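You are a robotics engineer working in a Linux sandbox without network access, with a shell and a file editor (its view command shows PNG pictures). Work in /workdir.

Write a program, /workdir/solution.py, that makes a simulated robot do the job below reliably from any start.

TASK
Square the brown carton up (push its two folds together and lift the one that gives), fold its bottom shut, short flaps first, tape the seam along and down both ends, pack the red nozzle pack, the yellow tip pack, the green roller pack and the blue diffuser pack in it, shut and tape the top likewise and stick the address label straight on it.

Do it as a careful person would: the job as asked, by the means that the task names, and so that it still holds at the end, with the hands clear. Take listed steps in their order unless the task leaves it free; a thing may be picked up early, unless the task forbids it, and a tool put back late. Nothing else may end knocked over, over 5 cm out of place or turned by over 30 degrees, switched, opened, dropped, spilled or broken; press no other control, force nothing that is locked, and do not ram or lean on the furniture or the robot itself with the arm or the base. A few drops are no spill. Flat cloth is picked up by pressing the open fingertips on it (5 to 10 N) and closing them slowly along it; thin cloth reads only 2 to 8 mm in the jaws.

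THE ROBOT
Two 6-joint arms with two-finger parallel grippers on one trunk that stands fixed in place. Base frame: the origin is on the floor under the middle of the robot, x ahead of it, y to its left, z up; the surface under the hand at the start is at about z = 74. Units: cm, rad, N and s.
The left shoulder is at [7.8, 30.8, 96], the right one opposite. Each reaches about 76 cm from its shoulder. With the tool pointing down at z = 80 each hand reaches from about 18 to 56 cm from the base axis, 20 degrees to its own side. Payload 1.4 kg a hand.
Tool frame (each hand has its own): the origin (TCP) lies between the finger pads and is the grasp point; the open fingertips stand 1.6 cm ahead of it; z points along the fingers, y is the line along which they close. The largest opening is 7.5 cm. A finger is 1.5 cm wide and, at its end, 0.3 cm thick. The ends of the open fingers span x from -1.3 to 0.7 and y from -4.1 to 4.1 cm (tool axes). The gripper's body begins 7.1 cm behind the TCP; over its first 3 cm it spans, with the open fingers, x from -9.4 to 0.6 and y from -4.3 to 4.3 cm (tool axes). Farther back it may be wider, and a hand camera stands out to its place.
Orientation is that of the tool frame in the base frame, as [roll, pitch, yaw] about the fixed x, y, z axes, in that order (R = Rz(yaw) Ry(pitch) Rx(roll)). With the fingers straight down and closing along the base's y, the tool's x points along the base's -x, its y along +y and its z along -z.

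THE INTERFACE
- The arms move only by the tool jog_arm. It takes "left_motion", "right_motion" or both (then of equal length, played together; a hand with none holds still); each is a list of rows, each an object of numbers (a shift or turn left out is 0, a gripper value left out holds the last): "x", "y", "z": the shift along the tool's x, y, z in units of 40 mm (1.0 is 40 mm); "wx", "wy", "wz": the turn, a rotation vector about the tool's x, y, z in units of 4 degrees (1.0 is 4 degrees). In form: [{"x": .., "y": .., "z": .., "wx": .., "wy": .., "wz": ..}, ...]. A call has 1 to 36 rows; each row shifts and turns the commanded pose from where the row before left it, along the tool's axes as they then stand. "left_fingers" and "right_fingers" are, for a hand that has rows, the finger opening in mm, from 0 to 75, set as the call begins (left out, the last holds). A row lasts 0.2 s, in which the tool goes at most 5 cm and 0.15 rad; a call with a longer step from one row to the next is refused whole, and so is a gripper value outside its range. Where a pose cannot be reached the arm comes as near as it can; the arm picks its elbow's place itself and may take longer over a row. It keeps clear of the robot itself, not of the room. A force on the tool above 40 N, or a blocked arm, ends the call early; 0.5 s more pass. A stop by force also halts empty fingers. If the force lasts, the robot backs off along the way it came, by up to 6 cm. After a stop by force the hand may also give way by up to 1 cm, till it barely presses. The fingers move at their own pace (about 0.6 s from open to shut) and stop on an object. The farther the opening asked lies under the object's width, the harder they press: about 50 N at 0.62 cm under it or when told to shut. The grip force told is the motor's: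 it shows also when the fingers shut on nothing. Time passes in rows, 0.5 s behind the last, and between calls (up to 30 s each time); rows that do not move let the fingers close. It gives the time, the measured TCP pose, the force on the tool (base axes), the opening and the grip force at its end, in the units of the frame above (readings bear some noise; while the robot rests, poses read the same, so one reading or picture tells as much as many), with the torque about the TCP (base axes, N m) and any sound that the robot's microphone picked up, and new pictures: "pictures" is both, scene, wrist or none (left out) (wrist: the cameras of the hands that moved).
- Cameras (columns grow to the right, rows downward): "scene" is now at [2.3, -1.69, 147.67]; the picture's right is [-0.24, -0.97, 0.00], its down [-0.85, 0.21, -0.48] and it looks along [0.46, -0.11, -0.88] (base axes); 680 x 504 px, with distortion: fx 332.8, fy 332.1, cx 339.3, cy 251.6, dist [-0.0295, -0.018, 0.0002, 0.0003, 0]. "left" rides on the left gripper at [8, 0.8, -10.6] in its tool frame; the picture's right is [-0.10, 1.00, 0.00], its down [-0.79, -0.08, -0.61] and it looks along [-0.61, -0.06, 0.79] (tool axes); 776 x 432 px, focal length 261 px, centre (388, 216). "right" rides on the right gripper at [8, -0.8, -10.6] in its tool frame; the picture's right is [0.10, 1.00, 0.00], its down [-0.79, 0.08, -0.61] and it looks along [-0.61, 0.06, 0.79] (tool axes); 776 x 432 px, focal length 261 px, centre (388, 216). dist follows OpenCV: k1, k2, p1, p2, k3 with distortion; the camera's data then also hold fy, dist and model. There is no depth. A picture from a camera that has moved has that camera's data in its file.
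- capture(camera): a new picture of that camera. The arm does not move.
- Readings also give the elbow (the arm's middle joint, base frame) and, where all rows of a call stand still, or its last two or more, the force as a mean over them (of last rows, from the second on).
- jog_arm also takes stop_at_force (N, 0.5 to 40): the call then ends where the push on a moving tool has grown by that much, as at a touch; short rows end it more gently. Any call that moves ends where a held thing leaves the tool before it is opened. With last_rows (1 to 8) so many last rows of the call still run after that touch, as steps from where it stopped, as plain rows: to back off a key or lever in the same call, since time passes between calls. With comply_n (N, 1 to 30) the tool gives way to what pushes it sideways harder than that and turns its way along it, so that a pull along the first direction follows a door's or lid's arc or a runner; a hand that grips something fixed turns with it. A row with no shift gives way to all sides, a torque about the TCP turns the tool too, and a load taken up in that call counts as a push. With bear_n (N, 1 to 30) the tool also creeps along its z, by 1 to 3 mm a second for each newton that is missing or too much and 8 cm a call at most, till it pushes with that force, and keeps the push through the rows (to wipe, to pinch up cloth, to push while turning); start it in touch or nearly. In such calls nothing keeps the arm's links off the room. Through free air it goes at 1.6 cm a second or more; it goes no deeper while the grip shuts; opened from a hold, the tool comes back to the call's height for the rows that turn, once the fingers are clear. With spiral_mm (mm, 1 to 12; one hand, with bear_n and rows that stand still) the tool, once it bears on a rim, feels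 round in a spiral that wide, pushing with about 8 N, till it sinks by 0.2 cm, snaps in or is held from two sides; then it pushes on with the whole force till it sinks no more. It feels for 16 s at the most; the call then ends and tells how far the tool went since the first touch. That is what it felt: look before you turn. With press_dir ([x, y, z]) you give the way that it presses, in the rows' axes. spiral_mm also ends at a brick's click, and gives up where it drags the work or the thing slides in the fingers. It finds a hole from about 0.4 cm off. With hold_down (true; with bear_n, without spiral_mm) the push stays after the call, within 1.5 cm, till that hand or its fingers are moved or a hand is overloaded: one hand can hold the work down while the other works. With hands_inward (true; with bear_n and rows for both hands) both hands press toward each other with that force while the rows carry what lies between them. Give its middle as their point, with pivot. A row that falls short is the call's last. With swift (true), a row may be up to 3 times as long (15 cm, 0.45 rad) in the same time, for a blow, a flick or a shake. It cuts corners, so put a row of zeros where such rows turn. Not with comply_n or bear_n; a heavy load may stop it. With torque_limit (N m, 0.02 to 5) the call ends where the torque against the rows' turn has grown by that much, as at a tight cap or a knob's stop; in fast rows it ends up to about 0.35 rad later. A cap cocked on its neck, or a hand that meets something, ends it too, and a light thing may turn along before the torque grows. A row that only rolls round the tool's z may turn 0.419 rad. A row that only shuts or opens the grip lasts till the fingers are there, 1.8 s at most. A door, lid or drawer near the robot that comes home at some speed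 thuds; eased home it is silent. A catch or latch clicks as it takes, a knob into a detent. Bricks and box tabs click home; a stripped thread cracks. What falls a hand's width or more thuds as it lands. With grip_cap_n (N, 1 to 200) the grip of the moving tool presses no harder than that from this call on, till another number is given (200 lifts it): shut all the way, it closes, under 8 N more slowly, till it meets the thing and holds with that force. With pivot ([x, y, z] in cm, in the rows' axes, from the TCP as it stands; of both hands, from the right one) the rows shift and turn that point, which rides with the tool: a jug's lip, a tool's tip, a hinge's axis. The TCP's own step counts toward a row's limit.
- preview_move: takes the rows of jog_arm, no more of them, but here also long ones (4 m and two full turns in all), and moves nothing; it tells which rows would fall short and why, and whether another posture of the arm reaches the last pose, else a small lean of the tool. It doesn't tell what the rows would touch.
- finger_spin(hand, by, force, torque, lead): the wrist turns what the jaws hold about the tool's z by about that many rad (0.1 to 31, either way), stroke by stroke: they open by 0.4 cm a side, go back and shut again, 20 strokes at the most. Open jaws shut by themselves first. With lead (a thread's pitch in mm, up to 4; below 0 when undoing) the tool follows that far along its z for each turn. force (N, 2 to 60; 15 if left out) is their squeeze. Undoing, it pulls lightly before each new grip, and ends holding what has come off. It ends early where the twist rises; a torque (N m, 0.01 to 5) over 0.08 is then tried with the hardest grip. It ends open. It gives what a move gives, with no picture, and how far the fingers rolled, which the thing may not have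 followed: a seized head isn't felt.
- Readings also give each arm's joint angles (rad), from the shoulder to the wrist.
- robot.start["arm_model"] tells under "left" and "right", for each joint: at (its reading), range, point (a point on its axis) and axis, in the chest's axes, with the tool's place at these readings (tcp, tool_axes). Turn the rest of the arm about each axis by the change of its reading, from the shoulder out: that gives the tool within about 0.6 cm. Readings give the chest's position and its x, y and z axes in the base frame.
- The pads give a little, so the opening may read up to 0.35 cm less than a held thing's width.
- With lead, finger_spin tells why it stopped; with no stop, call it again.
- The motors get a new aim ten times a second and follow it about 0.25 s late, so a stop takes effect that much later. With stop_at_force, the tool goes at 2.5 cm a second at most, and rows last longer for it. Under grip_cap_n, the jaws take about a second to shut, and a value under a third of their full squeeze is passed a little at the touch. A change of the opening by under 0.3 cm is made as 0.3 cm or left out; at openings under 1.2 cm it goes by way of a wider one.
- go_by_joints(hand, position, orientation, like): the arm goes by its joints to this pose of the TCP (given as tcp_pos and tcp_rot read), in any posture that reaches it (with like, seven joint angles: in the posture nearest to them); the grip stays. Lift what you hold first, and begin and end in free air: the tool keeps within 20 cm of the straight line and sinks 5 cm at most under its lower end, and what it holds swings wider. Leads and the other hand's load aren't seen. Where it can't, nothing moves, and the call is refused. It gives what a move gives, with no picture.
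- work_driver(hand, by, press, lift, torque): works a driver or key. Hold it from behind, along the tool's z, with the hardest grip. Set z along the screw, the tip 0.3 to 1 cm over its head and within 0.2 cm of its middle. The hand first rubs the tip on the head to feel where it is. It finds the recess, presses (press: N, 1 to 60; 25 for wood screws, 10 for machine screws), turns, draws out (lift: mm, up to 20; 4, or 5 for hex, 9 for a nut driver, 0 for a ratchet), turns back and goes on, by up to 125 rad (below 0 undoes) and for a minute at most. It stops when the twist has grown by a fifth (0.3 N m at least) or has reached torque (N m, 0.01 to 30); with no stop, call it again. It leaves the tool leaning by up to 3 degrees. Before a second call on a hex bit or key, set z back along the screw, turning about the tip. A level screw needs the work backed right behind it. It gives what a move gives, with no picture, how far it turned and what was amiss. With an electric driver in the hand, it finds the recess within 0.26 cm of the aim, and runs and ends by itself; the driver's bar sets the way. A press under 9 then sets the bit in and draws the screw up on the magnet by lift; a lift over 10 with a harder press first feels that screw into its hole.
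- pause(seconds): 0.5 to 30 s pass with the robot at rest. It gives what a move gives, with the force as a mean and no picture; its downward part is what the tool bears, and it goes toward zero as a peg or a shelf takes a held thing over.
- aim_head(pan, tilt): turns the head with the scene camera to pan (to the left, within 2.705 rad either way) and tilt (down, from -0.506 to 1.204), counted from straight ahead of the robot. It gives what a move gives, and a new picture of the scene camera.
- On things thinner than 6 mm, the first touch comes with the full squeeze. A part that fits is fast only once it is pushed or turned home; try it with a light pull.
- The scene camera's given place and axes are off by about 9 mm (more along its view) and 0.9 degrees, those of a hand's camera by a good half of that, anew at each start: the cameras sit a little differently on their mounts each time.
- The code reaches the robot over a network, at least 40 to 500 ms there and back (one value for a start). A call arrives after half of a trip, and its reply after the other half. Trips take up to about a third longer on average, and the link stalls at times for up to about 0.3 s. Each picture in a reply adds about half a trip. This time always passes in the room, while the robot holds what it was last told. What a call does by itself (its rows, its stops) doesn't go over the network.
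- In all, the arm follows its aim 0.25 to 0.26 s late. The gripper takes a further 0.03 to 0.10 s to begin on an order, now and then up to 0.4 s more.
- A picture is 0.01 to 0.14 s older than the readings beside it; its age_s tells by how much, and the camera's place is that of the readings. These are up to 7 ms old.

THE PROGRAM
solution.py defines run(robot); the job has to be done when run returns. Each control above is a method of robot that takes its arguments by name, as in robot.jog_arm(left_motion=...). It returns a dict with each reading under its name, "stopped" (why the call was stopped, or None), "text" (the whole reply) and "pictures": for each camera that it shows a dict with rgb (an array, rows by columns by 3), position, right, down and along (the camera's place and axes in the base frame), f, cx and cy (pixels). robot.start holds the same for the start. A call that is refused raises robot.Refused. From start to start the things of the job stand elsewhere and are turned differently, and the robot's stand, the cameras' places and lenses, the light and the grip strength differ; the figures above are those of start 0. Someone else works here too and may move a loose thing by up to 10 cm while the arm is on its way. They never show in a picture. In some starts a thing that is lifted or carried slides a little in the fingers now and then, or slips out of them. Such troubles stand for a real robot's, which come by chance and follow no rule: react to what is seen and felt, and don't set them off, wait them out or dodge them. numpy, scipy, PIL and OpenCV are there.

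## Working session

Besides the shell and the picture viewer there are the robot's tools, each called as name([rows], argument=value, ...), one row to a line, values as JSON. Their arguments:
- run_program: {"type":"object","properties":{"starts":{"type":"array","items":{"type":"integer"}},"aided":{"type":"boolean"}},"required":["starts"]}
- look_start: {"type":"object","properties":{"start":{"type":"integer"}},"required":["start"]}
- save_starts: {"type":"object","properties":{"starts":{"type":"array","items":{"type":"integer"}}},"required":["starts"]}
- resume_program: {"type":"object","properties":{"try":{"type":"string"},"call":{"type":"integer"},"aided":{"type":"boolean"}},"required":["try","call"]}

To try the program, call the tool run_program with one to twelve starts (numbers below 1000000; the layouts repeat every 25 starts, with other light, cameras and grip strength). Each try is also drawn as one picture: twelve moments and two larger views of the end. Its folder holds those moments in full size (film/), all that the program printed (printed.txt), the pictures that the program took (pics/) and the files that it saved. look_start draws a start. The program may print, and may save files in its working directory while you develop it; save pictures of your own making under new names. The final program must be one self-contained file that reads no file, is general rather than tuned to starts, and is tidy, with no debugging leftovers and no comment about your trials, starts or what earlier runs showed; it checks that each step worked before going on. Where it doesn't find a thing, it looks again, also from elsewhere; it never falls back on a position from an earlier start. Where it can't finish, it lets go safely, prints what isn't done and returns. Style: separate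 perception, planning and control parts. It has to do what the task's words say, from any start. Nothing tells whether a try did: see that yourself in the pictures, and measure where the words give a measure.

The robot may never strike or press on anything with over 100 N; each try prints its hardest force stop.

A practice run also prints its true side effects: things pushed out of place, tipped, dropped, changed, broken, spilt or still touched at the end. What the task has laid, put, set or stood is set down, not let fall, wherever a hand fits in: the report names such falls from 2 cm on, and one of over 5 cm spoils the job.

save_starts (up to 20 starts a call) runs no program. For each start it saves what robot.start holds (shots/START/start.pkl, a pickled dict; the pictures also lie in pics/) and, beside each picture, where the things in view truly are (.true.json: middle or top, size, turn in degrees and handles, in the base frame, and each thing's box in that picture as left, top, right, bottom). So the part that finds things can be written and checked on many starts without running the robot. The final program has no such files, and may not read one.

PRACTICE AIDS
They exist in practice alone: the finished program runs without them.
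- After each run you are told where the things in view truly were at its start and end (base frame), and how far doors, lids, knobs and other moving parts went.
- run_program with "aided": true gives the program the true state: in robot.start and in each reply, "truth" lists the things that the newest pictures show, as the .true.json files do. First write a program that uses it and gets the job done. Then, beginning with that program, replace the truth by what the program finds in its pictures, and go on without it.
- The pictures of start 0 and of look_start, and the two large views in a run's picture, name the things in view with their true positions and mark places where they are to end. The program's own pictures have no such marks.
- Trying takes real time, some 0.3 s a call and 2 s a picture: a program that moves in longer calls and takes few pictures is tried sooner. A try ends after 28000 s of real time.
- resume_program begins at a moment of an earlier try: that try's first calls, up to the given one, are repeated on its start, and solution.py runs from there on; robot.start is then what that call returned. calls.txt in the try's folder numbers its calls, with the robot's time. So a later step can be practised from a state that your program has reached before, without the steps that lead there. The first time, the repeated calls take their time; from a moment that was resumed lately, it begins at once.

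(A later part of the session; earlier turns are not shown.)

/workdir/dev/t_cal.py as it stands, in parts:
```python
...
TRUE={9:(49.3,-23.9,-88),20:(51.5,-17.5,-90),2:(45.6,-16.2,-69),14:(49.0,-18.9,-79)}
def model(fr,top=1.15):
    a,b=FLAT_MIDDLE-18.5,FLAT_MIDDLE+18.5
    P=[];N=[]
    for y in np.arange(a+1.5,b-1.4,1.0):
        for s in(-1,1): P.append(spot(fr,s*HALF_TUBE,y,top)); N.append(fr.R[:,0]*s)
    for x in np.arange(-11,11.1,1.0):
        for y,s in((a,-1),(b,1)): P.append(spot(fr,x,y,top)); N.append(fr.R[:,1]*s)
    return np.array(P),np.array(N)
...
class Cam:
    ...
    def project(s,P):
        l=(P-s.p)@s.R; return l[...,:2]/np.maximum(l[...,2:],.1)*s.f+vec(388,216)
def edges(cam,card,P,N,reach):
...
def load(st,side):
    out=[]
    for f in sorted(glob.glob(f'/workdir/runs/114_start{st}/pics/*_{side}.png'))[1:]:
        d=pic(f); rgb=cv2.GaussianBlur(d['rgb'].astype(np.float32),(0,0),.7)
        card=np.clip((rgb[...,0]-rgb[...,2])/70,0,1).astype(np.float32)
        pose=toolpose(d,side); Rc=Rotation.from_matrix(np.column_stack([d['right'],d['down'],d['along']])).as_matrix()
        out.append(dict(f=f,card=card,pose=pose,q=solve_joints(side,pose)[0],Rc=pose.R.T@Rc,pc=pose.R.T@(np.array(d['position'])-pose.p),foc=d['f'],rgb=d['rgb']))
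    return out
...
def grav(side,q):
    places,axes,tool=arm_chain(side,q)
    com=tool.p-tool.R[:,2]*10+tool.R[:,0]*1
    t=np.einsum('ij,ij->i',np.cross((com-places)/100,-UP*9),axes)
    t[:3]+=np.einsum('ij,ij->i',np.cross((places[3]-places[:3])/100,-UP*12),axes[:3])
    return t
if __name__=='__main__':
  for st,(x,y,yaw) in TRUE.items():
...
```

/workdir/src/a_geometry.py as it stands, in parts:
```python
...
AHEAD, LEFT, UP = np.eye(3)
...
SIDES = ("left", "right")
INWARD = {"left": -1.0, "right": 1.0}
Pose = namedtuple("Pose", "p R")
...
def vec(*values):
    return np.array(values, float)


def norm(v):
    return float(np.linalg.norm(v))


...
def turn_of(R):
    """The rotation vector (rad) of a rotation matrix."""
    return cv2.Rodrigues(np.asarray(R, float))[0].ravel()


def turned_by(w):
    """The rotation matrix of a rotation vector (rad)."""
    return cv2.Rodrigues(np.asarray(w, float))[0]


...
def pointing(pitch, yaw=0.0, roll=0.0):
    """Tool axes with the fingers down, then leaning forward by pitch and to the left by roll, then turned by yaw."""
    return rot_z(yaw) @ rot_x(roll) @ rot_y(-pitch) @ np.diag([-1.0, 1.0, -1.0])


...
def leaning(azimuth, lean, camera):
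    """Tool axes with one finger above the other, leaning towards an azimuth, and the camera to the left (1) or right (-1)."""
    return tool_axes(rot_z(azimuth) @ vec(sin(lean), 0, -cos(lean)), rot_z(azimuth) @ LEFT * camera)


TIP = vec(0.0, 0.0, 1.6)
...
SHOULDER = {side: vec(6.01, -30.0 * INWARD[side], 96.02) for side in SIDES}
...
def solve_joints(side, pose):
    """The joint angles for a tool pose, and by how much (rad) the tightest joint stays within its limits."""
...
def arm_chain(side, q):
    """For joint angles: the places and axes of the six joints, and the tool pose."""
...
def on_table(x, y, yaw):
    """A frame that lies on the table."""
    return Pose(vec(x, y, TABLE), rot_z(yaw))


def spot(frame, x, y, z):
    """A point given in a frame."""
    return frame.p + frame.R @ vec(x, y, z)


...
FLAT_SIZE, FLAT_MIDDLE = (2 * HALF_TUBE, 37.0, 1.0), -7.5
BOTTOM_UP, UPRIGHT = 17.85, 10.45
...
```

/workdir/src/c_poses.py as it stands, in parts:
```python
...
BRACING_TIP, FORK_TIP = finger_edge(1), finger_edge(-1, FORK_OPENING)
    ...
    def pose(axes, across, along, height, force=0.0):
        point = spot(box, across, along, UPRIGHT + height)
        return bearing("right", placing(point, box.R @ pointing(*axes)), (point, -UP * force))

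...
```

View /workdir/v/m.png

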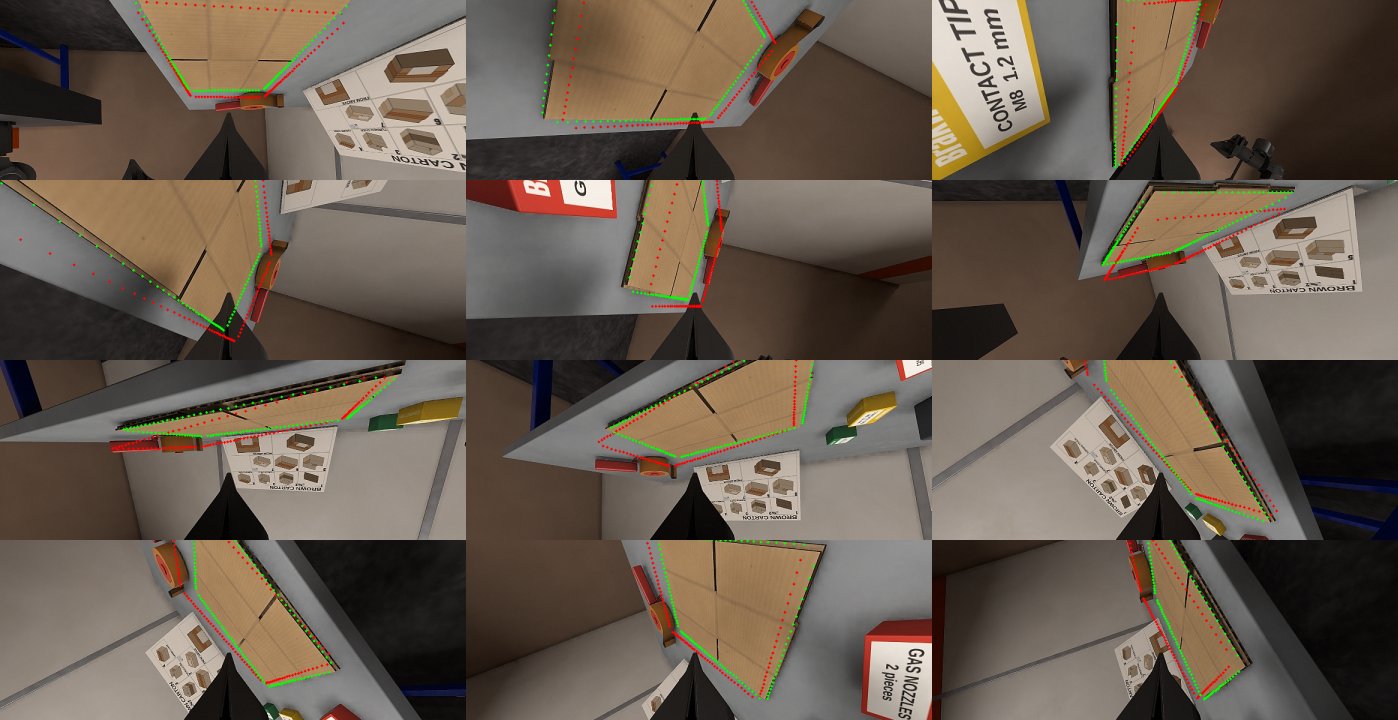

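```bash
cd /workdir/dev; cat t_err.py | head -60; cat > t_cal2.py <<'E'
from t_cal import *
def true_of(s,side,v):
    dq=v[:6]+v[12:18]*s['g']
    a,b=arm_chain(side,s['q'])[2],arm_chain(side,s['q']+dq)[2]
    T=Pose(s['pose'].p+b.p-a.p,b.R@a.R.T@s['pose'].R)
    B=turned_by(v[21:24])
    return Pose(SHOULDER[side]+v[18:21]+B@(T.p-SHOULDER[side]),B@T.R)
def cam2(s,side,v):
    T=true_of(s,side,v); return Cam(T.p+T.R@(s['pc']+v[6:9]),T.R@turned_by(v[9:12])@s['Rc'],s['foc']*(1+v[24]))
z=[1e-6]
PRI={'j':np.r_[[.05]*6,[.4]*3,[.008]*3,z*6,z*6,z,.1,.1,.1],
     'j+base':np.r_[[.05]*6,[.4]*3,[.008]*3,z*6,[1]*3,z*3,z,.1,.1,.1],
     'j+g':np.r_[[.05]*6,[.4]*3,[.008]*3,[.003]*3,[.03]*3,z*6,z,.1,.1,.1],
     'j+f':np.r_[[.05]*6,[.4]*3,[.008]*3,z*6,z*6,.03,.1,.1,.1],
     'all':np.r_[[.05]*6,[.4]*3,[.008]*3,[.003]*3,[.03]*3,[1]*3,[.02]*3,.03,.1,.1,.1]}
def fit(S,side,fr,pri,v=None):
    P0,N=model(fr); v=np.zeros(len(pri)) if v is None else v
    loc=(P0-fr.p)@fr.R; 
    def pts(v): return P0+N*v[25]+UP*(v[26]+v[27]*(loc[:,1]-FLAT_MIDDLE)/18)[:,None]
    for reach in(30,20,12,8,6,5):
        E=[edges(cam2(s,side,v),s['card'],pts(v),N,reach) for s in S]
        def res(v):
            P=pts(v)
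            return np.concatenate([((cam2(s,side,v).project(P[ok])-hit[ok])*n[ok]).sum(1)/4 for s,(ok,hit,n) in zip(S,E)]+[v/pri])
        v=optimize.least_squares(res,v,loss='soft_l1',f_scale=.5,x_scale=pri).x
    return v,res(v)[:-len(v)]*4
def err(side,pose,v):
    q=solve_joints(side,pose)[0]; T=true_of(dict(q=q,pose=pose,g=grav(side,q)),side,v)
    return spot(T,*TIP)-spot(pose,*TIP),np.degrees(turn_of(T.R@pose.R.T))
if __name__=='__main__':
  out={}
  for st,(x,y,yaw) in TRUE.items():
    fr=on_table(x,y,yaw+90)
    for side in SIDES:
        S=load(st,side)
        for s in S: s['g']=grav(side,s['q'])
        for name,pri in PRI.items():
            v,r=fit(S,side,fr,pri); out[st,side,name]=v
            e,w=err(side,Pose(vec(42,-15*INWARD[side],80),pointing(0)),v)
            print(st,side[0],'%-6s'%name,len(r),'%.2f'%np.median(np.abs(r)),'dq',np.degrees(v[:6]).round(1),'m',v[6:9].round(1),'b',v[18:21].round(1),'f %.3f'%v[24],v[25:].round(2),'err',e.round(1),w.round(1))
  pickle.dump(out,open('/tmp/cal2.pkl','wb'))
E
time python3 t_cal2.py | sed 's/  */ /g'
```

```text
from lib import *
def P(x,s): return Pose(vec(*x[s+'_tcp_pos']),Rotation.from_euler('xyz',x[s+'_tcp_rot']).as_matrix())
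for pre in sys.argv[1:]:
  for path in sorted(glob.glob(f'/workdir/runs/{pre}_start*/log.pkl')):
    log=pickle.load(open(path,'rb')); T={}; out={'floor':[],'strad':[],'pick':[],'gun':[]}; last=''
    for i,(n,name,chain,x,aim) in enumerate(log):
        for t in x.get('truth') or []: T[t['name']]=t
        if name!='jog_arm': continue
        if chain.startswith('move<open_out') and 'approach' in last: out['floor'].append('%.1f/%.1f'%(spot(P(x,'left'),*BRACING_TIP)[2]-74,spot(P(x,'right'),*FORK_TIP)[2]-74))
        if 'grip<hold_flaps' in chain:
            C=T['brown carton']; up=C['centre'][2]>83; top=BOTTOM_UP if up else UPRIGHT
            out['strad'].append('%.1f'%(spot(P(x,'left'),*TIP)[2]-74-top))
        if chain.startswith('move<take_pack') and 'grip' in last:
            s='left' if x['left_finger_gap']>1 else 'right'; h=P(x,s)
            ps=[t for k,t in T.items() if 'pack' in k and norm(vec(*t['centre'])-h.p)<5 and t['centre'][2]>77]
            if ps: out['pick'].append('%s%.1f,%.1f'%(s[0],(h.p-vec(*ps[0]['centre']))@h.R[:,1]*np.sign(h.R[1,1]+h.R[0,1]),h.p[2]-ps[0]['centre'][2]))
        last=chain
    gap=[l.split('[')[1].split(']')[0].split()[0] for l in open(path[:-7]+'trace.txt') if 'find_flap_gap' in l]
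    print(path.split('/')[3].replace('start',''),'floor',*out['floor'][:2],'| strad',*out['strad'][:3],'| gap',*gap[:3],'| pick',*out['pick'][:7])
9 l j 910 1.41 dq [ 1.5 0.6 1.3 -5.5 0.8 3.2] m [ 0.5 0.4 -1.2] b [-0. 0. 0.] f 0.000 [-0.06 -0.83 -0.46] err [ 1. -1.5 -1.2] [-0.7 -3.6 1.7]
9 l j+base 913 0.85 dq [ 0. 0.4 -0.4 -4.4 0.5 2.3] m [ 0.3 0.4 -0.2] b [-2.2 0.3 -0.1] f 0.000 [ 0.02 0. -0.49] err [-0.2 -0.5 -0.4] [-1.2 -4.3 2.4]
9 l j+g 905 1.04 dq [ 1.5 -1.3 0.9 -4.1 0.8 2.9] m [ 0.2 0.5 -0.9] b [-0. 0. -0.] f 0.000 [-0.17 0.01 -0.34] err [ 0.9 -1.5 -0.3] [-0.7 -3.5 1.4]
9 l j+f 902 1.21 dq [ 1.4 0.4 1.4 -5.4 0.7 3. ] m [ 0.7 0.5 -1.5] b [-0. 0. 0.] f 0.029 [-0.13 -0.66 -0.47] err [ 1. -1.4 -1. ] [-0.8 -3.7 1.6]
9 l all 922 0.76 dq [-0.1 0.6 -1.3 -4.7 0.4 2.2] m [ 0.6 0.4 -0.3] b [-2.5 0. 2.2] f 0.015 [ 0.06 -0. -0.04] err [ 0.1 -0.3 1.1] [ 0.5 -5. 2.3]
9 r j 794 1.15 dq [-0.9 0.3 1.1 -2.4 -1.8 3.1] m [0.5 0. 0.4] b [ 0. -0. 0.] f 0.000 [ 0.09 -0.67 -0.05] err [ 0.3 0.3 -0.7] [ 2.1 -0.3 -3.9]
9 r j+base 796 0.89 dq [ 0.1 0.1 1.5 -2.7 -1.8 3.4] m [0.6 0.1 0.3] b [ 0.2 -0.8 0.7] f 0.000 [ 0.06 -0. -0.12] err [0.1 0.1 0. ] [ 2.1 -0.3 -3.3]
9 r j+g 794 1.12 dq [-0.9 0.6 0.7 -2.3 -1.8 3.2] m [0.6 0. 0.3] b [ 0. -0. 0.] f 0.000 [ 0.11 -0.57 -0.02] err [ 0.4 0.4 -0.6] [ 2.2 -0.2 -4.1]
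9 r j+f 779 1.02 dq [-0.9 0.4 1. -2.4 -1.8 3.2] m [0.8 0. 0.1] b [ 0. -0. 0.] f 0.025 [ 0.03 -0.76 -0.03] err [ 0.3 0.3 -0.7] [ 2. -0.3 -4.1]
9 r all 796 0.83 dq [-0. 0.3 0.6 -1.7 -1.8 3.6] m [ 0.6 0.1 -0.3] b [ 0.1 -0.8 -0. ] f 0.018 [ 0.1 0. -0.01] err [ 0.4 0. -0.1] [ 1.8 -0.7 -3.6]
20 l j 868 1.34 dq [ 1. -0.4 2.6 -7.6 -0.5 0.5] m [ 1.5 -0.3 -1. ] b [-0. 0. 0.] f 0.000 [-0.06 -0.37 -0.87] err [ 1.4 -1.5 -1. ] [-2.4 -4.8 -0.5]
20 l j+base 896 0.89 dq [-0.6 -0.3 0.1 -6. -0.8 -1.4] m [ 0.5 -0.2 -0.3] b [-2.7 0.3 -0.4] f 0.000 [ 0.21 0. -0.56] err [-0.1 -0.3 -0.5] [-2.8 -5.5 -0.8]
20 l j+g 892 1.02 dq [ 1.2 -2. 1.6 -5.2 -0.2 -0.7] m [ 0.5 -0.2 -0.8] b [-0. -0. -0.] f 0.000 [-0.16 0.07 -0.26] err [ 1.1 -1.3 -0.2] [-1.7 -3.9 -1.9]
20 l j+f 871 1.16 dq [ 1. 0. 2.2 -7.5 -0.5 0.2] m [ 1.8 -0.3 -2.2] b [-0. 0. 0.] f 0.055 [-0.05 -0.7 -0.74] err [ 1.4 -1.5 -1.2] [-2.4 -4.6 -0.8]
20 l all 887 0.91 dq [-0.5 0.1 -0.6 -5.6 -0.9 -1.3] m [ 0.3 -0.2 -0.5] b [-2.8 -0.3 0.5] f 0.006 [ 0.19 -0. -0.03] err [ 0.1 -0.6 0.4] [-1.6 -6. -0.7]
20 r j 777 1.09 dq [ 0.1 0. -0.3 0.9 0.7 2.5] m [-0.3 -0.1 -0.4] b [ 0. -0. 0.] f -0.000 [ 0.41 -0.06 -0.24] err [-0.1 -0. 0.1] [-0.9 0.3 -2.4]
20 r j+base 778 0.89 dq [0.3 0.1 0.9 0.1 0.6 2.7] m [-0.5 -0.1 -0.2] b [ 0.8 -0.2 0.3] f -0.000 [ 0.07 -0. -0.17] err [ 0.2 -0.2 -0. ] [-1. 0.7 -2.4]
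20 r j+g 781 0.91 dq [ 0. 2.6 -0.5 -0.3 0.7 2.9] m [-0.2 -0.1 -0.5] b [ 0. -0. 0.] f -0.000 [ 0.43 -0.61 -0.15] err [-0. 0.1 -0.6] [-0.7 0.3 -2.8]
20 r j+f 772 1.08 dq [ 0.1 -0.1 -0. 0.6 0.8 2.6] m [-0.3 -0. -0.6] b [ 0. 0. -0.] f -0.025 [ 0.82 0.01 -0.27] err [-0.2 -0.1 0.1] [-0.9 0.2 -2.6]
20 r all 779 0.76 dq [ 0.2 1.5 0.4 -0.1 0.7 2.7] m [-0.5 -0.1 -0.4] b [ 0.5 -0.4 0.2] f -0.009 [ 0.29 -0. -0.01] err [ 0.2 -0.2 0. ] [-0.6 0.3 -2.4]
2 l j 727 0.83 dq [-2. 2. -1.9 4.1 -2.3 0.7] m [-0.1 0. -0.1] b [ 0. 0. -0.] f 0.000 [ 0.19 0.01 -0.36] err [-0.9 0.9 -0.2] [-0.7 4.7 2.8]
2 l j+base 779 1.14 dq [ 0.1 -0.6 0.4 3.4 -2.5 2. ] m [ 0.5 0.2 -0.5] b [ 2. 1.5 -1.4] f 0.000 [ 0.47 0. -0.88] err [ 0.2 1.1 -0.8] [-1.1 3.9 2. ]
2 l j+g 739 0.79 dq [-2. 2.9 -2.4 4.2 -2.4 0.7] m [-0. 0. -0.1] b [0. 0. 0.] f 0.000 [ 0.21 -0.01 -0.4 ] err [-1. 1. -0.3] [-0.6 5. 2.9]
2 l j+f 728 0.81 dq [-2. 2. -1.9 4.1 -2.3 0.7] m [-0.1 0. -0.1] b [ 0. 0. -0.] f 0.006 [ 0.15 0.01 -0.35] err [-0.9 0.9 -0.2] [-0.7 4.7 2.8]
2 l all 791 0.93 dq [ 0.1 2.1 -1.5 3.5 -2.6 2.3] m [ 0.3 0.1 -0.6] b [1.8 1. 1.3] f 0.028 [ 0.3 -0. -0.03] err [0.5 1. 1. ] [0.8 3.9 2.3]
2 r j 806 0.92 dq [ 1.6 0.3 0. -0.8 4.3 5.1] m [ 0.2 0.3 -0.8] b [-0. -0. 0.] f -0.000 [ 0.04 -0.12 -0.32] err [ 0.3 0.2 -0.4] [-3.8 -2.2 -3.5]
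2 r j+base 836 0.83 dq [ 1.4 0.6 -0.7 -0.7 4.4 5.1] m [ 0.4 0.3 -1.2] b [-0.7 0. 0.1] f 0.000 [ 0.5 -0. -0.36] err [-0.1 0.2 -0.1] [-3.7 -2.5 -3.7]
2 r j+g 837 0.89 dq [ 1.6 -0.9 0.4 -0.7 4.4 5.2] m [ 0.4 0.3 -1.4] b [-0. -0. -0.] f 0.000 [ 0.38 0.04 -0.35] err [ 0.2 0.1 -0.3] [-4. -2. -3.7]
2 r j+f 808 0.93 dq [ 1.6 0.3 -0. -0.8 4.3 5.1] m [ 0.2 0.3 -0.8] b [-0. -0. 0.] f 0.001 [ 0.04 -0.14 -0.33] err [ 0.4 0.2 -0.4] [-3.8 -2.2 -3.6]
2 r all 849 0.81 dq [ 1.3 1.5 -1. -1. 4.4 5.2] m [ 0.7 0.3 -0.8] b [-1. -0.5 1.1] f 0.016 [ 0.42 -0. -0.02] err [-0.2 0.2 0.6] [-2.6 -2.3 -3.7]
14 l j 805 0.88 dq [-0.4 1.1 -0.6 1.5 0.9 -1.1] m [-0.2 0. 0.8] b [ 0. 0. -0.] f 0.000 [ 0. 0.01 -0.57] err [-0.4 0.8 -0.4] [ 1.5 1.5 -0.8]
14 l j+base 807 0.83 dq [ 0.1 0.9 -0.4 1.4 1. -0.9] m [-0.2 0. 0.7] b [ 0.5 0.2 -0.1] f -0.000 [-0.06 0. -0.57] err [-0. 0.7 -0.4] [ 1.6 1.5 -1. ]
14 l j+g 801 0.84 dq [-0.4 1. -0.4 1.3 0.9 -1.1] m [-0.2 0. 0.8] b [ 0. 0. -0.] f -0.000 [-0.01 0.01 -0.58] err [-0.3 0.8 -0.4] [ 1.4 1.4 -0.7]
14 l j+f 803 0.88 dq [-0.4 1.1 -0.6 1.5 0.9 -1.1] m [-0.2 0. 0.8] b [ 0. 0. -0.] f 0.000 [-0. 0.01 -0.56] err [-0.4 0.8 -0.4] [ 1.5 1.5 -0.8]
14 l all 810 0.77 dq [ 0.2 0.8 0.4 1.5 0.7 -0.5] m [-0.5 -0. 0.4] b [ 0.8 -0.6 0.9] f 0.002 [-0.02 -0. -0.04] err [0. 0.4 0.6] [ 2.8 1.3 -0.7]
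14 r j 702 1.44 dq [-0.7 -0.1 -1.5 3.6 -1.8 3.6] m [ 0.2 -0.1 -0.2] b [ 0. -0. -0.] f -0.000 [ 0.25 0.04 -0.17] err [-0.6 0.2 0.9] [ 0.9 2.5 -4.4]
14 r j+base 749 0.95 dq [ 0.7 0.4 0.4 2.2 -2.1 3.8] m [ 0.3 -0.1 -1.1] b [ 1.2 -1.3 0.3] f 0.000 [ 0.24 -0. -0.05] err [-0.4 -0.5 0.1] [ 0.8 3.6 -3.2]
14 r j+g 725 1.01 dq [-0.9 2.8 -0.7 1.7 -2. 3.4] m [ 0.6 0.1 -0.3] b [ 0. -0. 0.] f -0.000 [ 0.42 -1.15 -0.11] err [-0.6 0.1 -0.2] [ 1.1 2.6 -4.3]
14 r j+f 702 1.54 dq [-0.7 -0. -1.3 3.5 -1.8 3.6] m [ 0.1 -0. -0.1] b [ 0. -0. -0.] f -0.018 [ 0.38 0.05 -0.17] err [-0.6 0.2 0.8] [ 0.9 2.6 -4.3]
14 r all 753 0.81 dq [ 0.7 1.8 -1. 2.6 -2.3 3.9] m [ 0.3 -0.2 -1.6] b [ 1. -1.7 -0.2] f -0.002 [ 0.41 0. -0.01] err [-0.4 -0.6 -0.1] [ 0.9 3.3 -3.2]
real	0m54.047s
user	1m46.252s
sys	0m0.072s
```

```bash
cd /workdir/dev; cat > t_cal3.py <<'E'
from t_cal import *
G0=vec(12.65,12.3,-26.0,11.0,1.1,1.4,0.75, 0,0,0,0,0)
def model3(fr,G):
    P=[];N=[]
    z=lambda y: np.interp(y,[-26,-4,11],G[4:7])
    for y in np.r_[np.arange(-24.5,-5,1.),np.arange(-2.5,10,1.)]:
        for s in(-1,1): P.append((s*(G[0] if y<-4 else G[1]),y,z(y))); N.append((s,0,0))
    for x in np.arange(-11,11.1,1.0):
        for y,s in((G[2],-1),(G[3],1)): P.append((x,y,z(y))); N.append((0,s,0))
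    return fr.p+np.array(P)@fr.R.T,np.array(N,float)@fr.R.T
def true3(s,side,v,G):
    dq=v[:6]+np.r_[0,G[7:]]*s['g']
    a,b=s['a'],arm_chain(side,s['q']+dq)[2]
    return Pose(s['pose'].p+b.p-a.p+v[6:9],b.R@a.R.T@s['pose'].R)
def cam3(s,side,v,G):
    T=true3(s,side,v,G); R=T.R@s['Rc']
    return Cam(T.p+T.R@s['pc']+R@v[9:12],R@turned_by(v[12:15]),s['foc'])
def mk(side,pose):
    q=solve_joints(side,pose)[0]; return dict(q=q,pose=pose,g=grav(side,q),a=arm_chain(side,q)[2])
REF={s:mk(s,Pose(vec(35,-28*INWARD[s],92),pointing(0))) for s in SIDES}
PRI=np.r_[[.012]*3,[.07]*3,[3]*3,.35,.35,.6,[.007]*3]
def prior(side,v,G,w=1.): return np.r_[v/PRI,w*(true3(REF[side],side,v,0*G).p-REF[side]['pose'].p)/.5]
def resid(S,side,P,v,G,E): return np.concatenate([((cam3(s,side,v,G).project(P[ok])-hit[ok])*n[ok]).sum(1)/6 for s,(ok,hit,n) in zip(S,E)])
def fit3(S,side,fr,G,v=None,reaches=(35,25,16,10,6,5),w=1.):
    P,N=model3(fr,G); v=np.zeros(15) if v is None else v
    for reach in reaches:
        E=[edges(cam3(s,side,v,G),s['card'],P,N,reach) for s in S]
        v=optimize.least_squares(lambda v:np.r_[resid(S,side,P,v,G,E),prior(side,v,G,w)],v,loss='soft_l1',f_scale=.5,x_scale=PRI).x
    return v,E,resid(S,side,P,v,G,E)*6
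def err(side,pose,v,G,off=TIP):
    T=true3(mk(side,pose),side,v,G); return spot(T,*off)-spot(pose,*off),np.degrees(turn_of(T.R@pose.R.T))
def loadall():
    D={}
    for st,(x,y,yaw) in TRUE.items():
        for side in SIDES:
            S=load(st,side)
            for s in S: s.update(mk(side,s['pose']))
            D[st,side]=S,on_table(x,y,yaw+90)
    return D
if __name__=='__main__':
    D=loadall(); G=G0.copy(); V={k:None for k in D}; GS=np.r_[[.3]*7,.002,.002,.01,.01,.01]
    for it in range(3):
        Es={}
        for k,(S,fr) in D.items():
            V[k],Es[k],r=fit3(S,k[1],fr,G,V[k],*( [(8,5)] if it else []),w=.3); v=V[k]
            if it!=1: print(k,len(r),'%.2f'%np.median(abs(r)),'dq',np.degrees(v[:6]).round(1),'b',v[6:9].round(1),'m',v[9:12].round(1),np.degrees(v[12:]).round(1),'ref',err(k[1],REF[k[1]]['pose'],v,G)[0].round(1))
        # one joint Gauss-Newton step
        for _ in range(2):
            rows=[];rs=[]
            for i,(k,(S,fr)) in enumerate(D.items()):
                f=lambda v,G: np.r_[resid(S,k[1],model3(fr,G)[0],v,G,Es[k]),prior(k[1],v,G,.3)]
                r=f(V[k],G); J=np.zeros((len(r),120+12))
                for j in range(15): J[:,15*i+j]=(f(V[k]+np.eye(15)[j]*PRI*1e-3,G)-r)/1e-3
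                for j in range(12): J[:,120+j]=(f(V[k],G+np.eye(12)[j]*GS*1e-3)-r)/1e-3
                w=(1+(r/.3)**2)**-.25; w[-18:]=1; rows.append(J*w[:,None]); rs.append(r*w)
            rows.append(np.eye(132)[120:]); rs.append((G-G0)/GS)
            d=-np.linalg.lstsq(np.vstack(rows),np.concatenate(rs),rcond=None)[0]
            for i,k in enumerate(D): V[k]=V[k]+d[15*i:15*i+15]*PRI
            G=G+d[120:]*GS
        print('G',G[:7],np.degrees(G[7:]))
    pickle.dump((V,G),open('/tmp/cal3.pkl','wb'))
E
time python3 t_cal3.py | sed 's/  */ /g'
```

```text
(9, 'left') 893 0.76 dq [ 0.1 1.2 -0.3 -4.6 0.6 1.9] b [-1.8 0.1 0.8] m [ 0.4 -0.1 -0.1] [ 0.2 -0.1 -0.2] ref [ 0.3 -0.1 0. ]
(9, 'right') 759 0.87 dq [-0.7 0.3 1.3 -2.6 -1.8 3.3] b [ 0.1 -0.2 0.8] m [ 0.1 -0.8 0.1] [-0.8 -0.1 -0.1] ref [0.6 0.2 0. ]
(20, 'left') 857 0.60 dq [-0.3 0.7 -0.2 -5.9 -0.6 -2.1] b [-2.4 0.5 0.4] m [-0.2 -0.1 0.1] [-0.2 -0.1 0. ] ref [ 0.3 0.5 -0.2]
(20, 'right') 751 0.67 dq [-0.2 0.3 0.9 -0.2 0.7 2.9] b [0.8 0.3 0.4] m [-0.2 0.4 0.3] [-0.4 0.1 0.2] ref [ 0.3 0.2 -0.1]
(2, 'left') 743 0.74 dq [-0.2 1.4 0.1 3.2 -2.1 1.4] b [1.9 0.7 0.3] m [0. 0.2 0.5] [ 0.3 -0. -0.1] ref [ 0.2 0.1 -0.1]
(2, 'right') 796 0.73 dq [ 0.7 0.2 -0.7 -0.3 4.2 5.4] b [-0.7 0.7 -0. ] m [ 0.2 0. -0. ] [ 0.5 0. -0. ] ref [-0.1 0.1 0.1]
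(14, 'left') 777 0.70 dq [-0. 1.7 -0.1 1.3 1.1 -1.3] b [ 0.8 -0.1 0.9] m [ 0. -0.1 0.8] [-0.7 -0. -0. ] ref [0.2 0.4 0.2]
(14, 'right') 708 0.59 dq [-0. 0.2 0.3 2.3 -2. 3.6] b [ 1.2 -0.8 0.2] m [-0. 0.2 -0.5] [-0.6 -0.5 -0.1] ref [-0. 0.1 0.2]
G [ 12.64 12.29 -25.9 10.94 1.29 1.29 0.68] [ 0.02 0.01 0.01 -0.03 0.16]
G [ 12.65 12.3 -25.89 10.95 1.3 1.28 0.67] [ 0.02 0.01 0.02 -0.04 0.16]
(9, 'left') 890 0.58 dq [ 0.1 0.2 -0.1 -4.4 0.6 2. ] b [-1.8 0.1 0.1] m [ 0.4 -0.1 -0.2] [ 0.2 -0.1 -0.2] ref [ 0.2 -0.1 -0.3]
(9, 'right') 759 0.74 dq [-0.6 -0.2 1.3 -2.5 -1.7 3.1] b [ 0.2 -0.3 0.6] m [ 0.2 -0.8 0.2] [-0.9 -0.3 -0.2] ref [ 0.5 0.2 -0. ]
(20, 'left') 858 0.48 dq [-0.2 0. -0.2 -5.7 -0.6 -1.7] b [-2.2 0.5 0.1] m [-0.2 -0.2 -0. ] [-0.5 -0. 0.1] ref [ 0.4 0.4 -0.3]
(20, 'right') 751 0.60 dq [-0.1 -0.1 0.8 0.1 0.8 2.5] b [0.7 0.3 0.3] m [-0.1 0.5 0.4] [-0.4 0. 0.1] ref [ 0.2 0.1 -0.1]
(2, 'left') 743 0.86 dq [ 0. 0.6 0.1 3.4 -2.1 1.5] b [ 2. 1. -0.4] m [0. 0.2 0.6] [ 0.2 -0. -0.1] ref [ 0.3 0.3 -0.4]
(2, 'right') 798 0.60 dq [ 0.8 -0. -0.6 -0.4 4.2 5.1] b [-0.6 0.6 -0.1] m [ 0.3 -0. -0.1] [ 0.4 -0. -0.1] ref [-0.1 0.1 0.1]
(14, 'left') 784 0.66 dq [ 0.1 0.8 0. 1.5 1.1 -1.1] b [ 0.9 -0.1 0.3] m [ 0. -0.1 0.8] [-0.8 0. 0. ] ref [ 0.1 0.4 -0.1]
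(14, 'right') 703 0.46 dq [ 0.1 -0.1 0.4 2.3 -2. 3.3] b [ 1.3 -0.9 0.1] m [-0. 0.2 -0.5] [-0.6 -0.5 -0.2] ref [-0. -0.1 0.1]
G [ 12.65 12.3 -25.89 10.95 1.31 1.28 0.67] [ 0.02 0.01 0.02 -0.05 0.16]
real	0m8.713s
user	0m14.980s
sys	0m0.131s
```

```bash
cd /workdir/dev; cat > t_cal4.py <<'E'
from t_cal3 import *
V,G=pickle.load(open('/tmp/cal3.pkl','rb'))
def P(x,s): return Pose(vec(*x[s+'_tcp_pos']),Rotation.from_euler('xyz',x[s+'_tcp_rot']).as_matrix())
for st in TRUE:
  for path in sorted(glob.glob(f'/workdir/runs/11[23]_start{st}/log.pkl')):
   for corr in(0,1):
    Q=lambda x,s: true3(mk(s,P(x,s)),s,V[st,s],G) if corr else P(x,s)
    log=pickle.load(open(path,'rb')); T={}; out={'floor':[],'strad':[],'pick':[],'gun':[]}; last=''
    for i,(n,name,chain,x,aim) in enumerate(log):
        for t in x.get('truth') or []: T[t['name']]=t
        if name!='jog_arm': continue
        if chain.startswith('move<open_out') and 'approach' in last: out['floor'].append('%.1f/%.1f'%(spot(Q(x,'left'),*BRACING_TIP)[2]-74,spot(Q(x,'right'),*FORK_TIP)[2]-74))
        if 'grip<hold_flaps' in chain:
            C=T['brown carton']; up=C['centre'][2]>83; top=BOTTOM_UP if up else UPRIGHT
            out['strad'].append('%.1f'%(spot(Q(x,'left'),*TIP)[2]-74-top))
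        if chain.startswith('move<take_pack') and 'grip' in last:
            s='left' if x['left_finger_gap']>1 else 'right'; h=Q(x,s)
            ps=[t for k,t in T.items() if 'pack' in k and norm(vec(*t['centre'])-h.p)<5 and t['centre'][2]>77]
            if ps: out['pick'].append('%s%.1f,%.1f'%(s[0],(h.p-vec(*ps[0]['centre']))@h.R[:,1]*np.sign(h.R[1,1]+h.R[0,1]),h.p[2]-ps[0]['centre'][2]))
        last=chain
    print(path.split('/')[3].replace('start',''),corr,'floor',*out['floor'][:2],'| strad',*out['strad'][:3],'| pick',*out['pick'][:7])
for st in TRUE:
    print(st,*[str(err(s,Pose(vec(*p),R),V[st,s],G)[0].round(1)) for s,p,R in(('left',(45,0,78),pointing(0)),('left',(50,10,78),pointing(45,-40)),('left',(45,-5,85),leaning(-90,70,1)),('right',(50,-20,78),pointing(0)),('right',(50,-20,78),pointing(45,40)))])
E
python3 t_cal4.py | sed 's/  */ /g'
```

```text
112_9 0 floor -0.7/-0.3 -0.7/-0.3 | strad | pick l1.1,1.0 l1.0,0.8 r-0.1,1.3
112_9 1 floor -0.2/0.1 -0.3/0.1 | strad | pick l0.0,1.1 l-0.0,1.4 r-0.2,1.4
113_9 0 floor -0.7/-0.3 -0.6/-0.3 | strad | pick l1.0,1.0 r-0.0,1.2 r0.2,0.5 l0.8,1.0
113_9 1 floor -0.3/0.1 -0.2/0.1 | strad | pick l-0.1,1.0 r-0.1,1.3 r0.2,0.5 l0.0,1.4
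112_20 0 floor -1.0/-0.1 | strad | pick l0.1,1.1 l1.2,1.0 l0.1,0.9
112_20 1 floor -0.4/-0.1 | strad | pick l0.4,1.5 l0.4,1.5 l0.5,1.6
113_20 0 floor -1.0/-0.1 | strad | pick l0.1,1.1 l1.0,1.0 l0.2,1.0
113_20 1 floor -0.4/-0.1 | strad | pick l0.4,1.4 l0.2,1.5 l0.6,1.6
113_2 0 floor 0.3/0.7 | strad 1.4 1.3 1.2 | pick l0.6,0.9 l-0.8,0.9 l-1.0,1.3 l-0.7,1.5 l-1.0,1.3 l-0.3,1.0 l0.2,0.9
113_2 1 floor -0.6/0.1 | strad -0.5 -0.5 -0.5 | pick l0.2,0.2 l0.0,-0.4 l-0.2,0.1 l0.1,-0.4 l-0.2,-0.3 l0.4,0.2 l0.4,0.1
112_14 0 floor 0.4/-0.7 | strad 0.8 | pick l-0.5,0.9 l-0.7,0.9 l-0.4,1.4 r0.5,1.1
112_14 1 floor -0.5/0.1 | strad -0.2 | pick l0.1,0.5 l0.2,0.3 l0.0,0.9 r0.4,0.6
113_14 0 floor 0.4/-0.6 | strad 0.7 0.8 | pick l-0.5,0.8 l-0.7,0.9 l-0.5,1.3 r0.2,0.8 l-0.1,1.2 l0.1,1.2 l-0.0,1.2
113_14 1 floor -0.5/0.2 | strad -0.2 -0.1 | pick l-0.0,0.5 l0.2,0.3 l-0.0,0.7 r0.2,0.3 l0.0,0.9 l0.2,0.2 l0.0,0.8
9 [-0.2 -1.1 -0.4] [-0.4 -0.6 1. ] [-1.1 -0.3 1. ] [ 0.4 0.1 -0.1] [-0.1 -0.1 0.6]
20 [-0.2 -0.8 -0.4] [-0.2 -0.1 1.5] [-1.4 0.1 1.9] [ 0.2 0. -0.1] [ 0. 0. -0.3]
2 [ 0.1 1.3 -0.7] [ 0. 0.8 -1.7] [ 0.6 1.2 -1.9] [-0. 0.4 -0.1] [-0.1 0.3 -0. ]
14 [ 0.2 0.8 -0.6] [ 0.2 0.6 -1. ] [ 0.7 0.2 -1.2] [-0.2 -0.2 0.1] [-0.3 -0.2 -0.5]
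```

```bash
cd /workdir; cat src/c_planning.py; grep -n "solve_joints\|arm_chain\|SHOULDER\|functools\|JOINT_" src/[b-e]*.py | cut -c1-170
```

```text
# =====================================================================================================================
# Planning: what the hands would hit, ways that keep clear of it, and the hands' poses for each step of the job.
# =====================================================================================================================

TABLE_BLOCK = block((70.0, 0.0, TABLE - 10.0), 0.0, (110.0, 200.0, 20.0))
ROBOT_BLOCKS = [block((0.0, 0.0, STAND_TOP - 20.0), 0.0, (2 * STAND_FRONT + 1.0, 95.0, 41.0)),
                block((-2.5, 0.0, 120.0), 0.0, (12.0, 12.0, 70.0))]
PARKED = {side: Pose(vec(20.0, -50.0 * INWARD[side], 98.0), pointing(10, -55 * INWARD[side])) for side in SIDES}


def other(side):
    return SIDES[side == "left"]


def together(steps):
    """A list of goals for some hands, as a list for each hand."""
    return {side: [step[side] for step in steps] for side in steps[0]}


@functools.lru_cache(maxsize=64)
def hand_balls(side, opening):
    """Balls (x, y, z, radius in tool axes) that cover the fingers, the gripper's body and the hand camera."""
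    balls = []
    for back in np.linspace(0.0, 8.7, 7):
        for x in np.linspace(0.6, -0.7 - back, 2 + int(back / 2)):
            for y in (opening / 2, opening / 2 + min(FINGER_THICKNESS + 0.25 * back, 2.2)):
                balls += [(x, y, 1.6 - back, 0.0), (x, -y, 1.6 - back, 0.0)]
    balls += [(x, y, -8.6, 1.5) for x in (-8.0, -5.6, -3.2, -0.8) for y in (-3.0, 0.0, 3.0)]
    balls += [(-9.4, y, -7.1, 0.0) for y in (-4.3, 4.3)]
    balls += [(-HAND_CRANK, 0.0, z, 3.3) for z in (-11.5, -14.0, -16.6)]
    y = -0.8 * INWARD[side]
    return np.array(balls + [(2.0, y, -11.5, 1.0), (4.5, y, -11.5, 1.0), (8.3, y, -11.2, 2.0)])


def arm_balls(side, pose, hand):
    """Balls (x, y, z, radius in the room) that cover a hand at a pose and its arm."""
    places, axes, _ = arm_chain(side, solve_joints(side, pose)[0])
    shoulder, elbow, wrist, bend = places[1:5]
    links = [np.r_[end + (elbow - end) * t, 4.0] for end in (wrist, shoulder) for t in (0.0, 0.25, 0.5, 0.75)]
    links += [np.r_[point - 5.5 * INWARD[side] * axes[4], 3.5] for point in (bend, (bend + wrist) / 2)]
    return np.vstack([np.column_stack([pose.p + hand[:, :3] @ pose.R.T, hand[:, 3]]), links, np.r_[elbow, 4.0]])


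def ball_clearance(a, b):
    a, b = a[a[:, 3] > 0], np.vstack([b[b[:, 3] > 0], b[b[:, 3] == 0][::3]])
    return (np.linalg.norm(a[:, None, :3] - b[None, :, :3], axis=2) - a[:, None, 3] - b[None, :, 3]).min()


def fitness(side, poses, hand, blocks, touched=()):
    """Above zero where an arm reaches the poses and keeps clear of the blocks; only the fingers may meet what is touched."""
    margin = min(reach_margin(side, *poses), 0.15)
    for pose in poses:
        if margin > 0:
            balls = arm_balls(side, pose, hand)
            margin = min(margin, (clearance(balls, blocks) - 0.6) / 10, clearance(balls[balls[:, 3] > 0], [TABLE_BLOCK, *touched]) / 10)
    return margin


def best_of(options, rate, cost=lambda option: 0.0):
    """Of the options that rate above zero, the best once its cost is taken off; None if there is none."""
    best, highest = None, -np.inf
    for price, option in sorted(((cost(option), option) for option in options), key=lambda pair: pair[0]):
        if 0.15 - price <= highest:
            break
        rating = min(rate(option), 0.15)
        if rating > 0 and rating - price > highest:
            best, highest = option, rating - price
    return best


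def joint_line(a, b):
    count = int(np.abs((b - a) * (12, 12, 8, 8, 8, 8)).max()) + 1
    return [a + (b - a) * (k + 1) / count for k in range(count)]


def plan_travel(side, start, goal, hand, blocks, other_arm, keep):
    """Tool poses from start to goal that keep clear of the blocks and the other arm, or None."""
    blocks = [*blocks, TABLE_BLOCK, *ROBOT_BLOCKS]

    def room(pose):
        balls = arm_balls(side, pose, hand)
        return min(clearance(balls, blocks), ball_clearance(balls, other_arm) - 1.0, shoulder_room(side, pose))

    ends = [(pose, room(pose)) for pose in (start, goal)]
    if ball_clearance(arm_balls(side, goal, hand), other_arm) < 0:
        return None

    def free(a, b):
        for q in joint_line(a, b):
            pose = arm_chain(side, q)[2]
            need = min([keep] + [at - 0.2 + 0.2 * norm(pose.p - end.p) for end, at in ends])
            if room(pose) < need:
                return False
        return True

    random = np.random.default_rng(0)
    first, last = (np.clip(solve_joints(side, pose)[0], JOINT_LOW, JOINT_HIGH) for pose in (start, goal))
    trees = [[first]], [[last]]
    way = [first, last] if free(first, last) else None
    for attempt in range(900):
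        if way:
            break
        grown, facing = trees[attempt % 2], trees[1 - attempt % 2]
        branch = grown[random.integers(len(grown))]
        pose = arm_chain(side, branch[-1])[2]
        step = (5 * UP - 4 * pose.R[:, 2]) * random.uniform(0, 2) + random.normal(0, 4, 3)
        q, margin = solve_joints(side, Pose(pose.p + step, turned_by(random.normal(0, 0.2, 3)) @ pose.R))
        if margin < 0.05 or not free(branch[-1], q):
            continue
        grown.append(branch + [q])
        nearest = min(facing, key=lambda b: norm(b[-1] - q))
        if free(q, nearest[-1]):
            way = (grown[-1] + nearest[::-1])[::1 - 2 * (attempt % 2)]
    if not way:
        return None
    joints, at = [], 0
    while at < len(way) - 1:
        far = next(k for k in range(len(way) - 1, at, -1) if k == at + 1 or free(way[at], way[k]))
        joints += joint_line(way[at], way[far])
        at = far
    return [arm_chain(side, q)[2] for q in joints[:-1]] + [goal]


def in_step(ways, hands):
    """Both arms' ways stretched to one length, or None if the arms would then meet."""
    count = max(map(len, ways.values()))
    stretched = {side: [way[math.ceil((k + 1) * len(way) / count) - 1] for k in range(count)] for side, way in ways.items()}
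    for left, right in zip(stretched["left"][:-1], stretched["right"]):
        if ball_clearance(arm_balls("left", left, hands["left"]), arm_balls("right", right, hands["right"])) < 4.0:
            return None
    return stretched
src/b_perception.py:59:    @functools.cached_property
src/c_planning.py:22:@functools.lru_cache(maxsize=64)
src/c_planning.py:39:    places, axes, _ = arm_chain(side, solve_joints(side, pose)[0])
src/c_planning.py:92:            pose = arm_chain(side, q)[2]
src/c_planning.py:99:    first, last = (np.clip(solve_joints(side, pose)[0], JOINT_LOW, JOINT_HIGH) for pose in (start, goal))
src/c_planning.py:107:        pose = arm_chain(side, branch[-1])[2]
src/c_planning.py:109:        q, margin = solve_joints(side, Pose(pose.p + step, turned_by(random.normal(0, 0.2, 3)) @ pose.R))
src/c_planning.py:123:    return [arm_chain(side, q)[2] for q in joints[:-1]] + [goal]
src/c_poses.py:31:    for side in sorted(SIDES, key=lambda side: norm(pack.p - SHOULDER[side])):
src/c_poses.py:185:    chosen = {side: best_of(holds, functools.partial(rate, side), lambda hold: 0.0006 * abs(hold.lean - 43)) for side in SIDES}
src/c_poses.py:610:    @functools.lru_cache(maxsize=None)
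src/c_poses.py:632:    return functools.partial(pose, axes)
src/d_control.py:72:                                                 like=np.insert(solve_joints(side, pose)[0], 2, 0.0).tolist())
src/e_job.py:62:        bench.packs.update(self.eyes.find({name: functools.partial(find_pack, name=name, table=bench.table, taken=taken, fallen=name in self.fallen)
src/e_job.py:215:            names = sorted(filter(in_the_way, bench.packs), key=lambda name: norm(bench.packs[name].p - SHOULDER["left"]))
src/e_job.py:518:        hands = functools.partial(single_fold, self.bench.carton, top, flap, opposite)
src/e_job.py:692:        hold = functools.partial(hold_down_pose, roller.box, top, *plan_hold_down(roller.box, top, roller.roller, bench.fixtures()))
src/e_job.py:805:                *[(f"packing the {name} pack", functools.partial(attempt, self.pack, name)) for name in PACKS],
```

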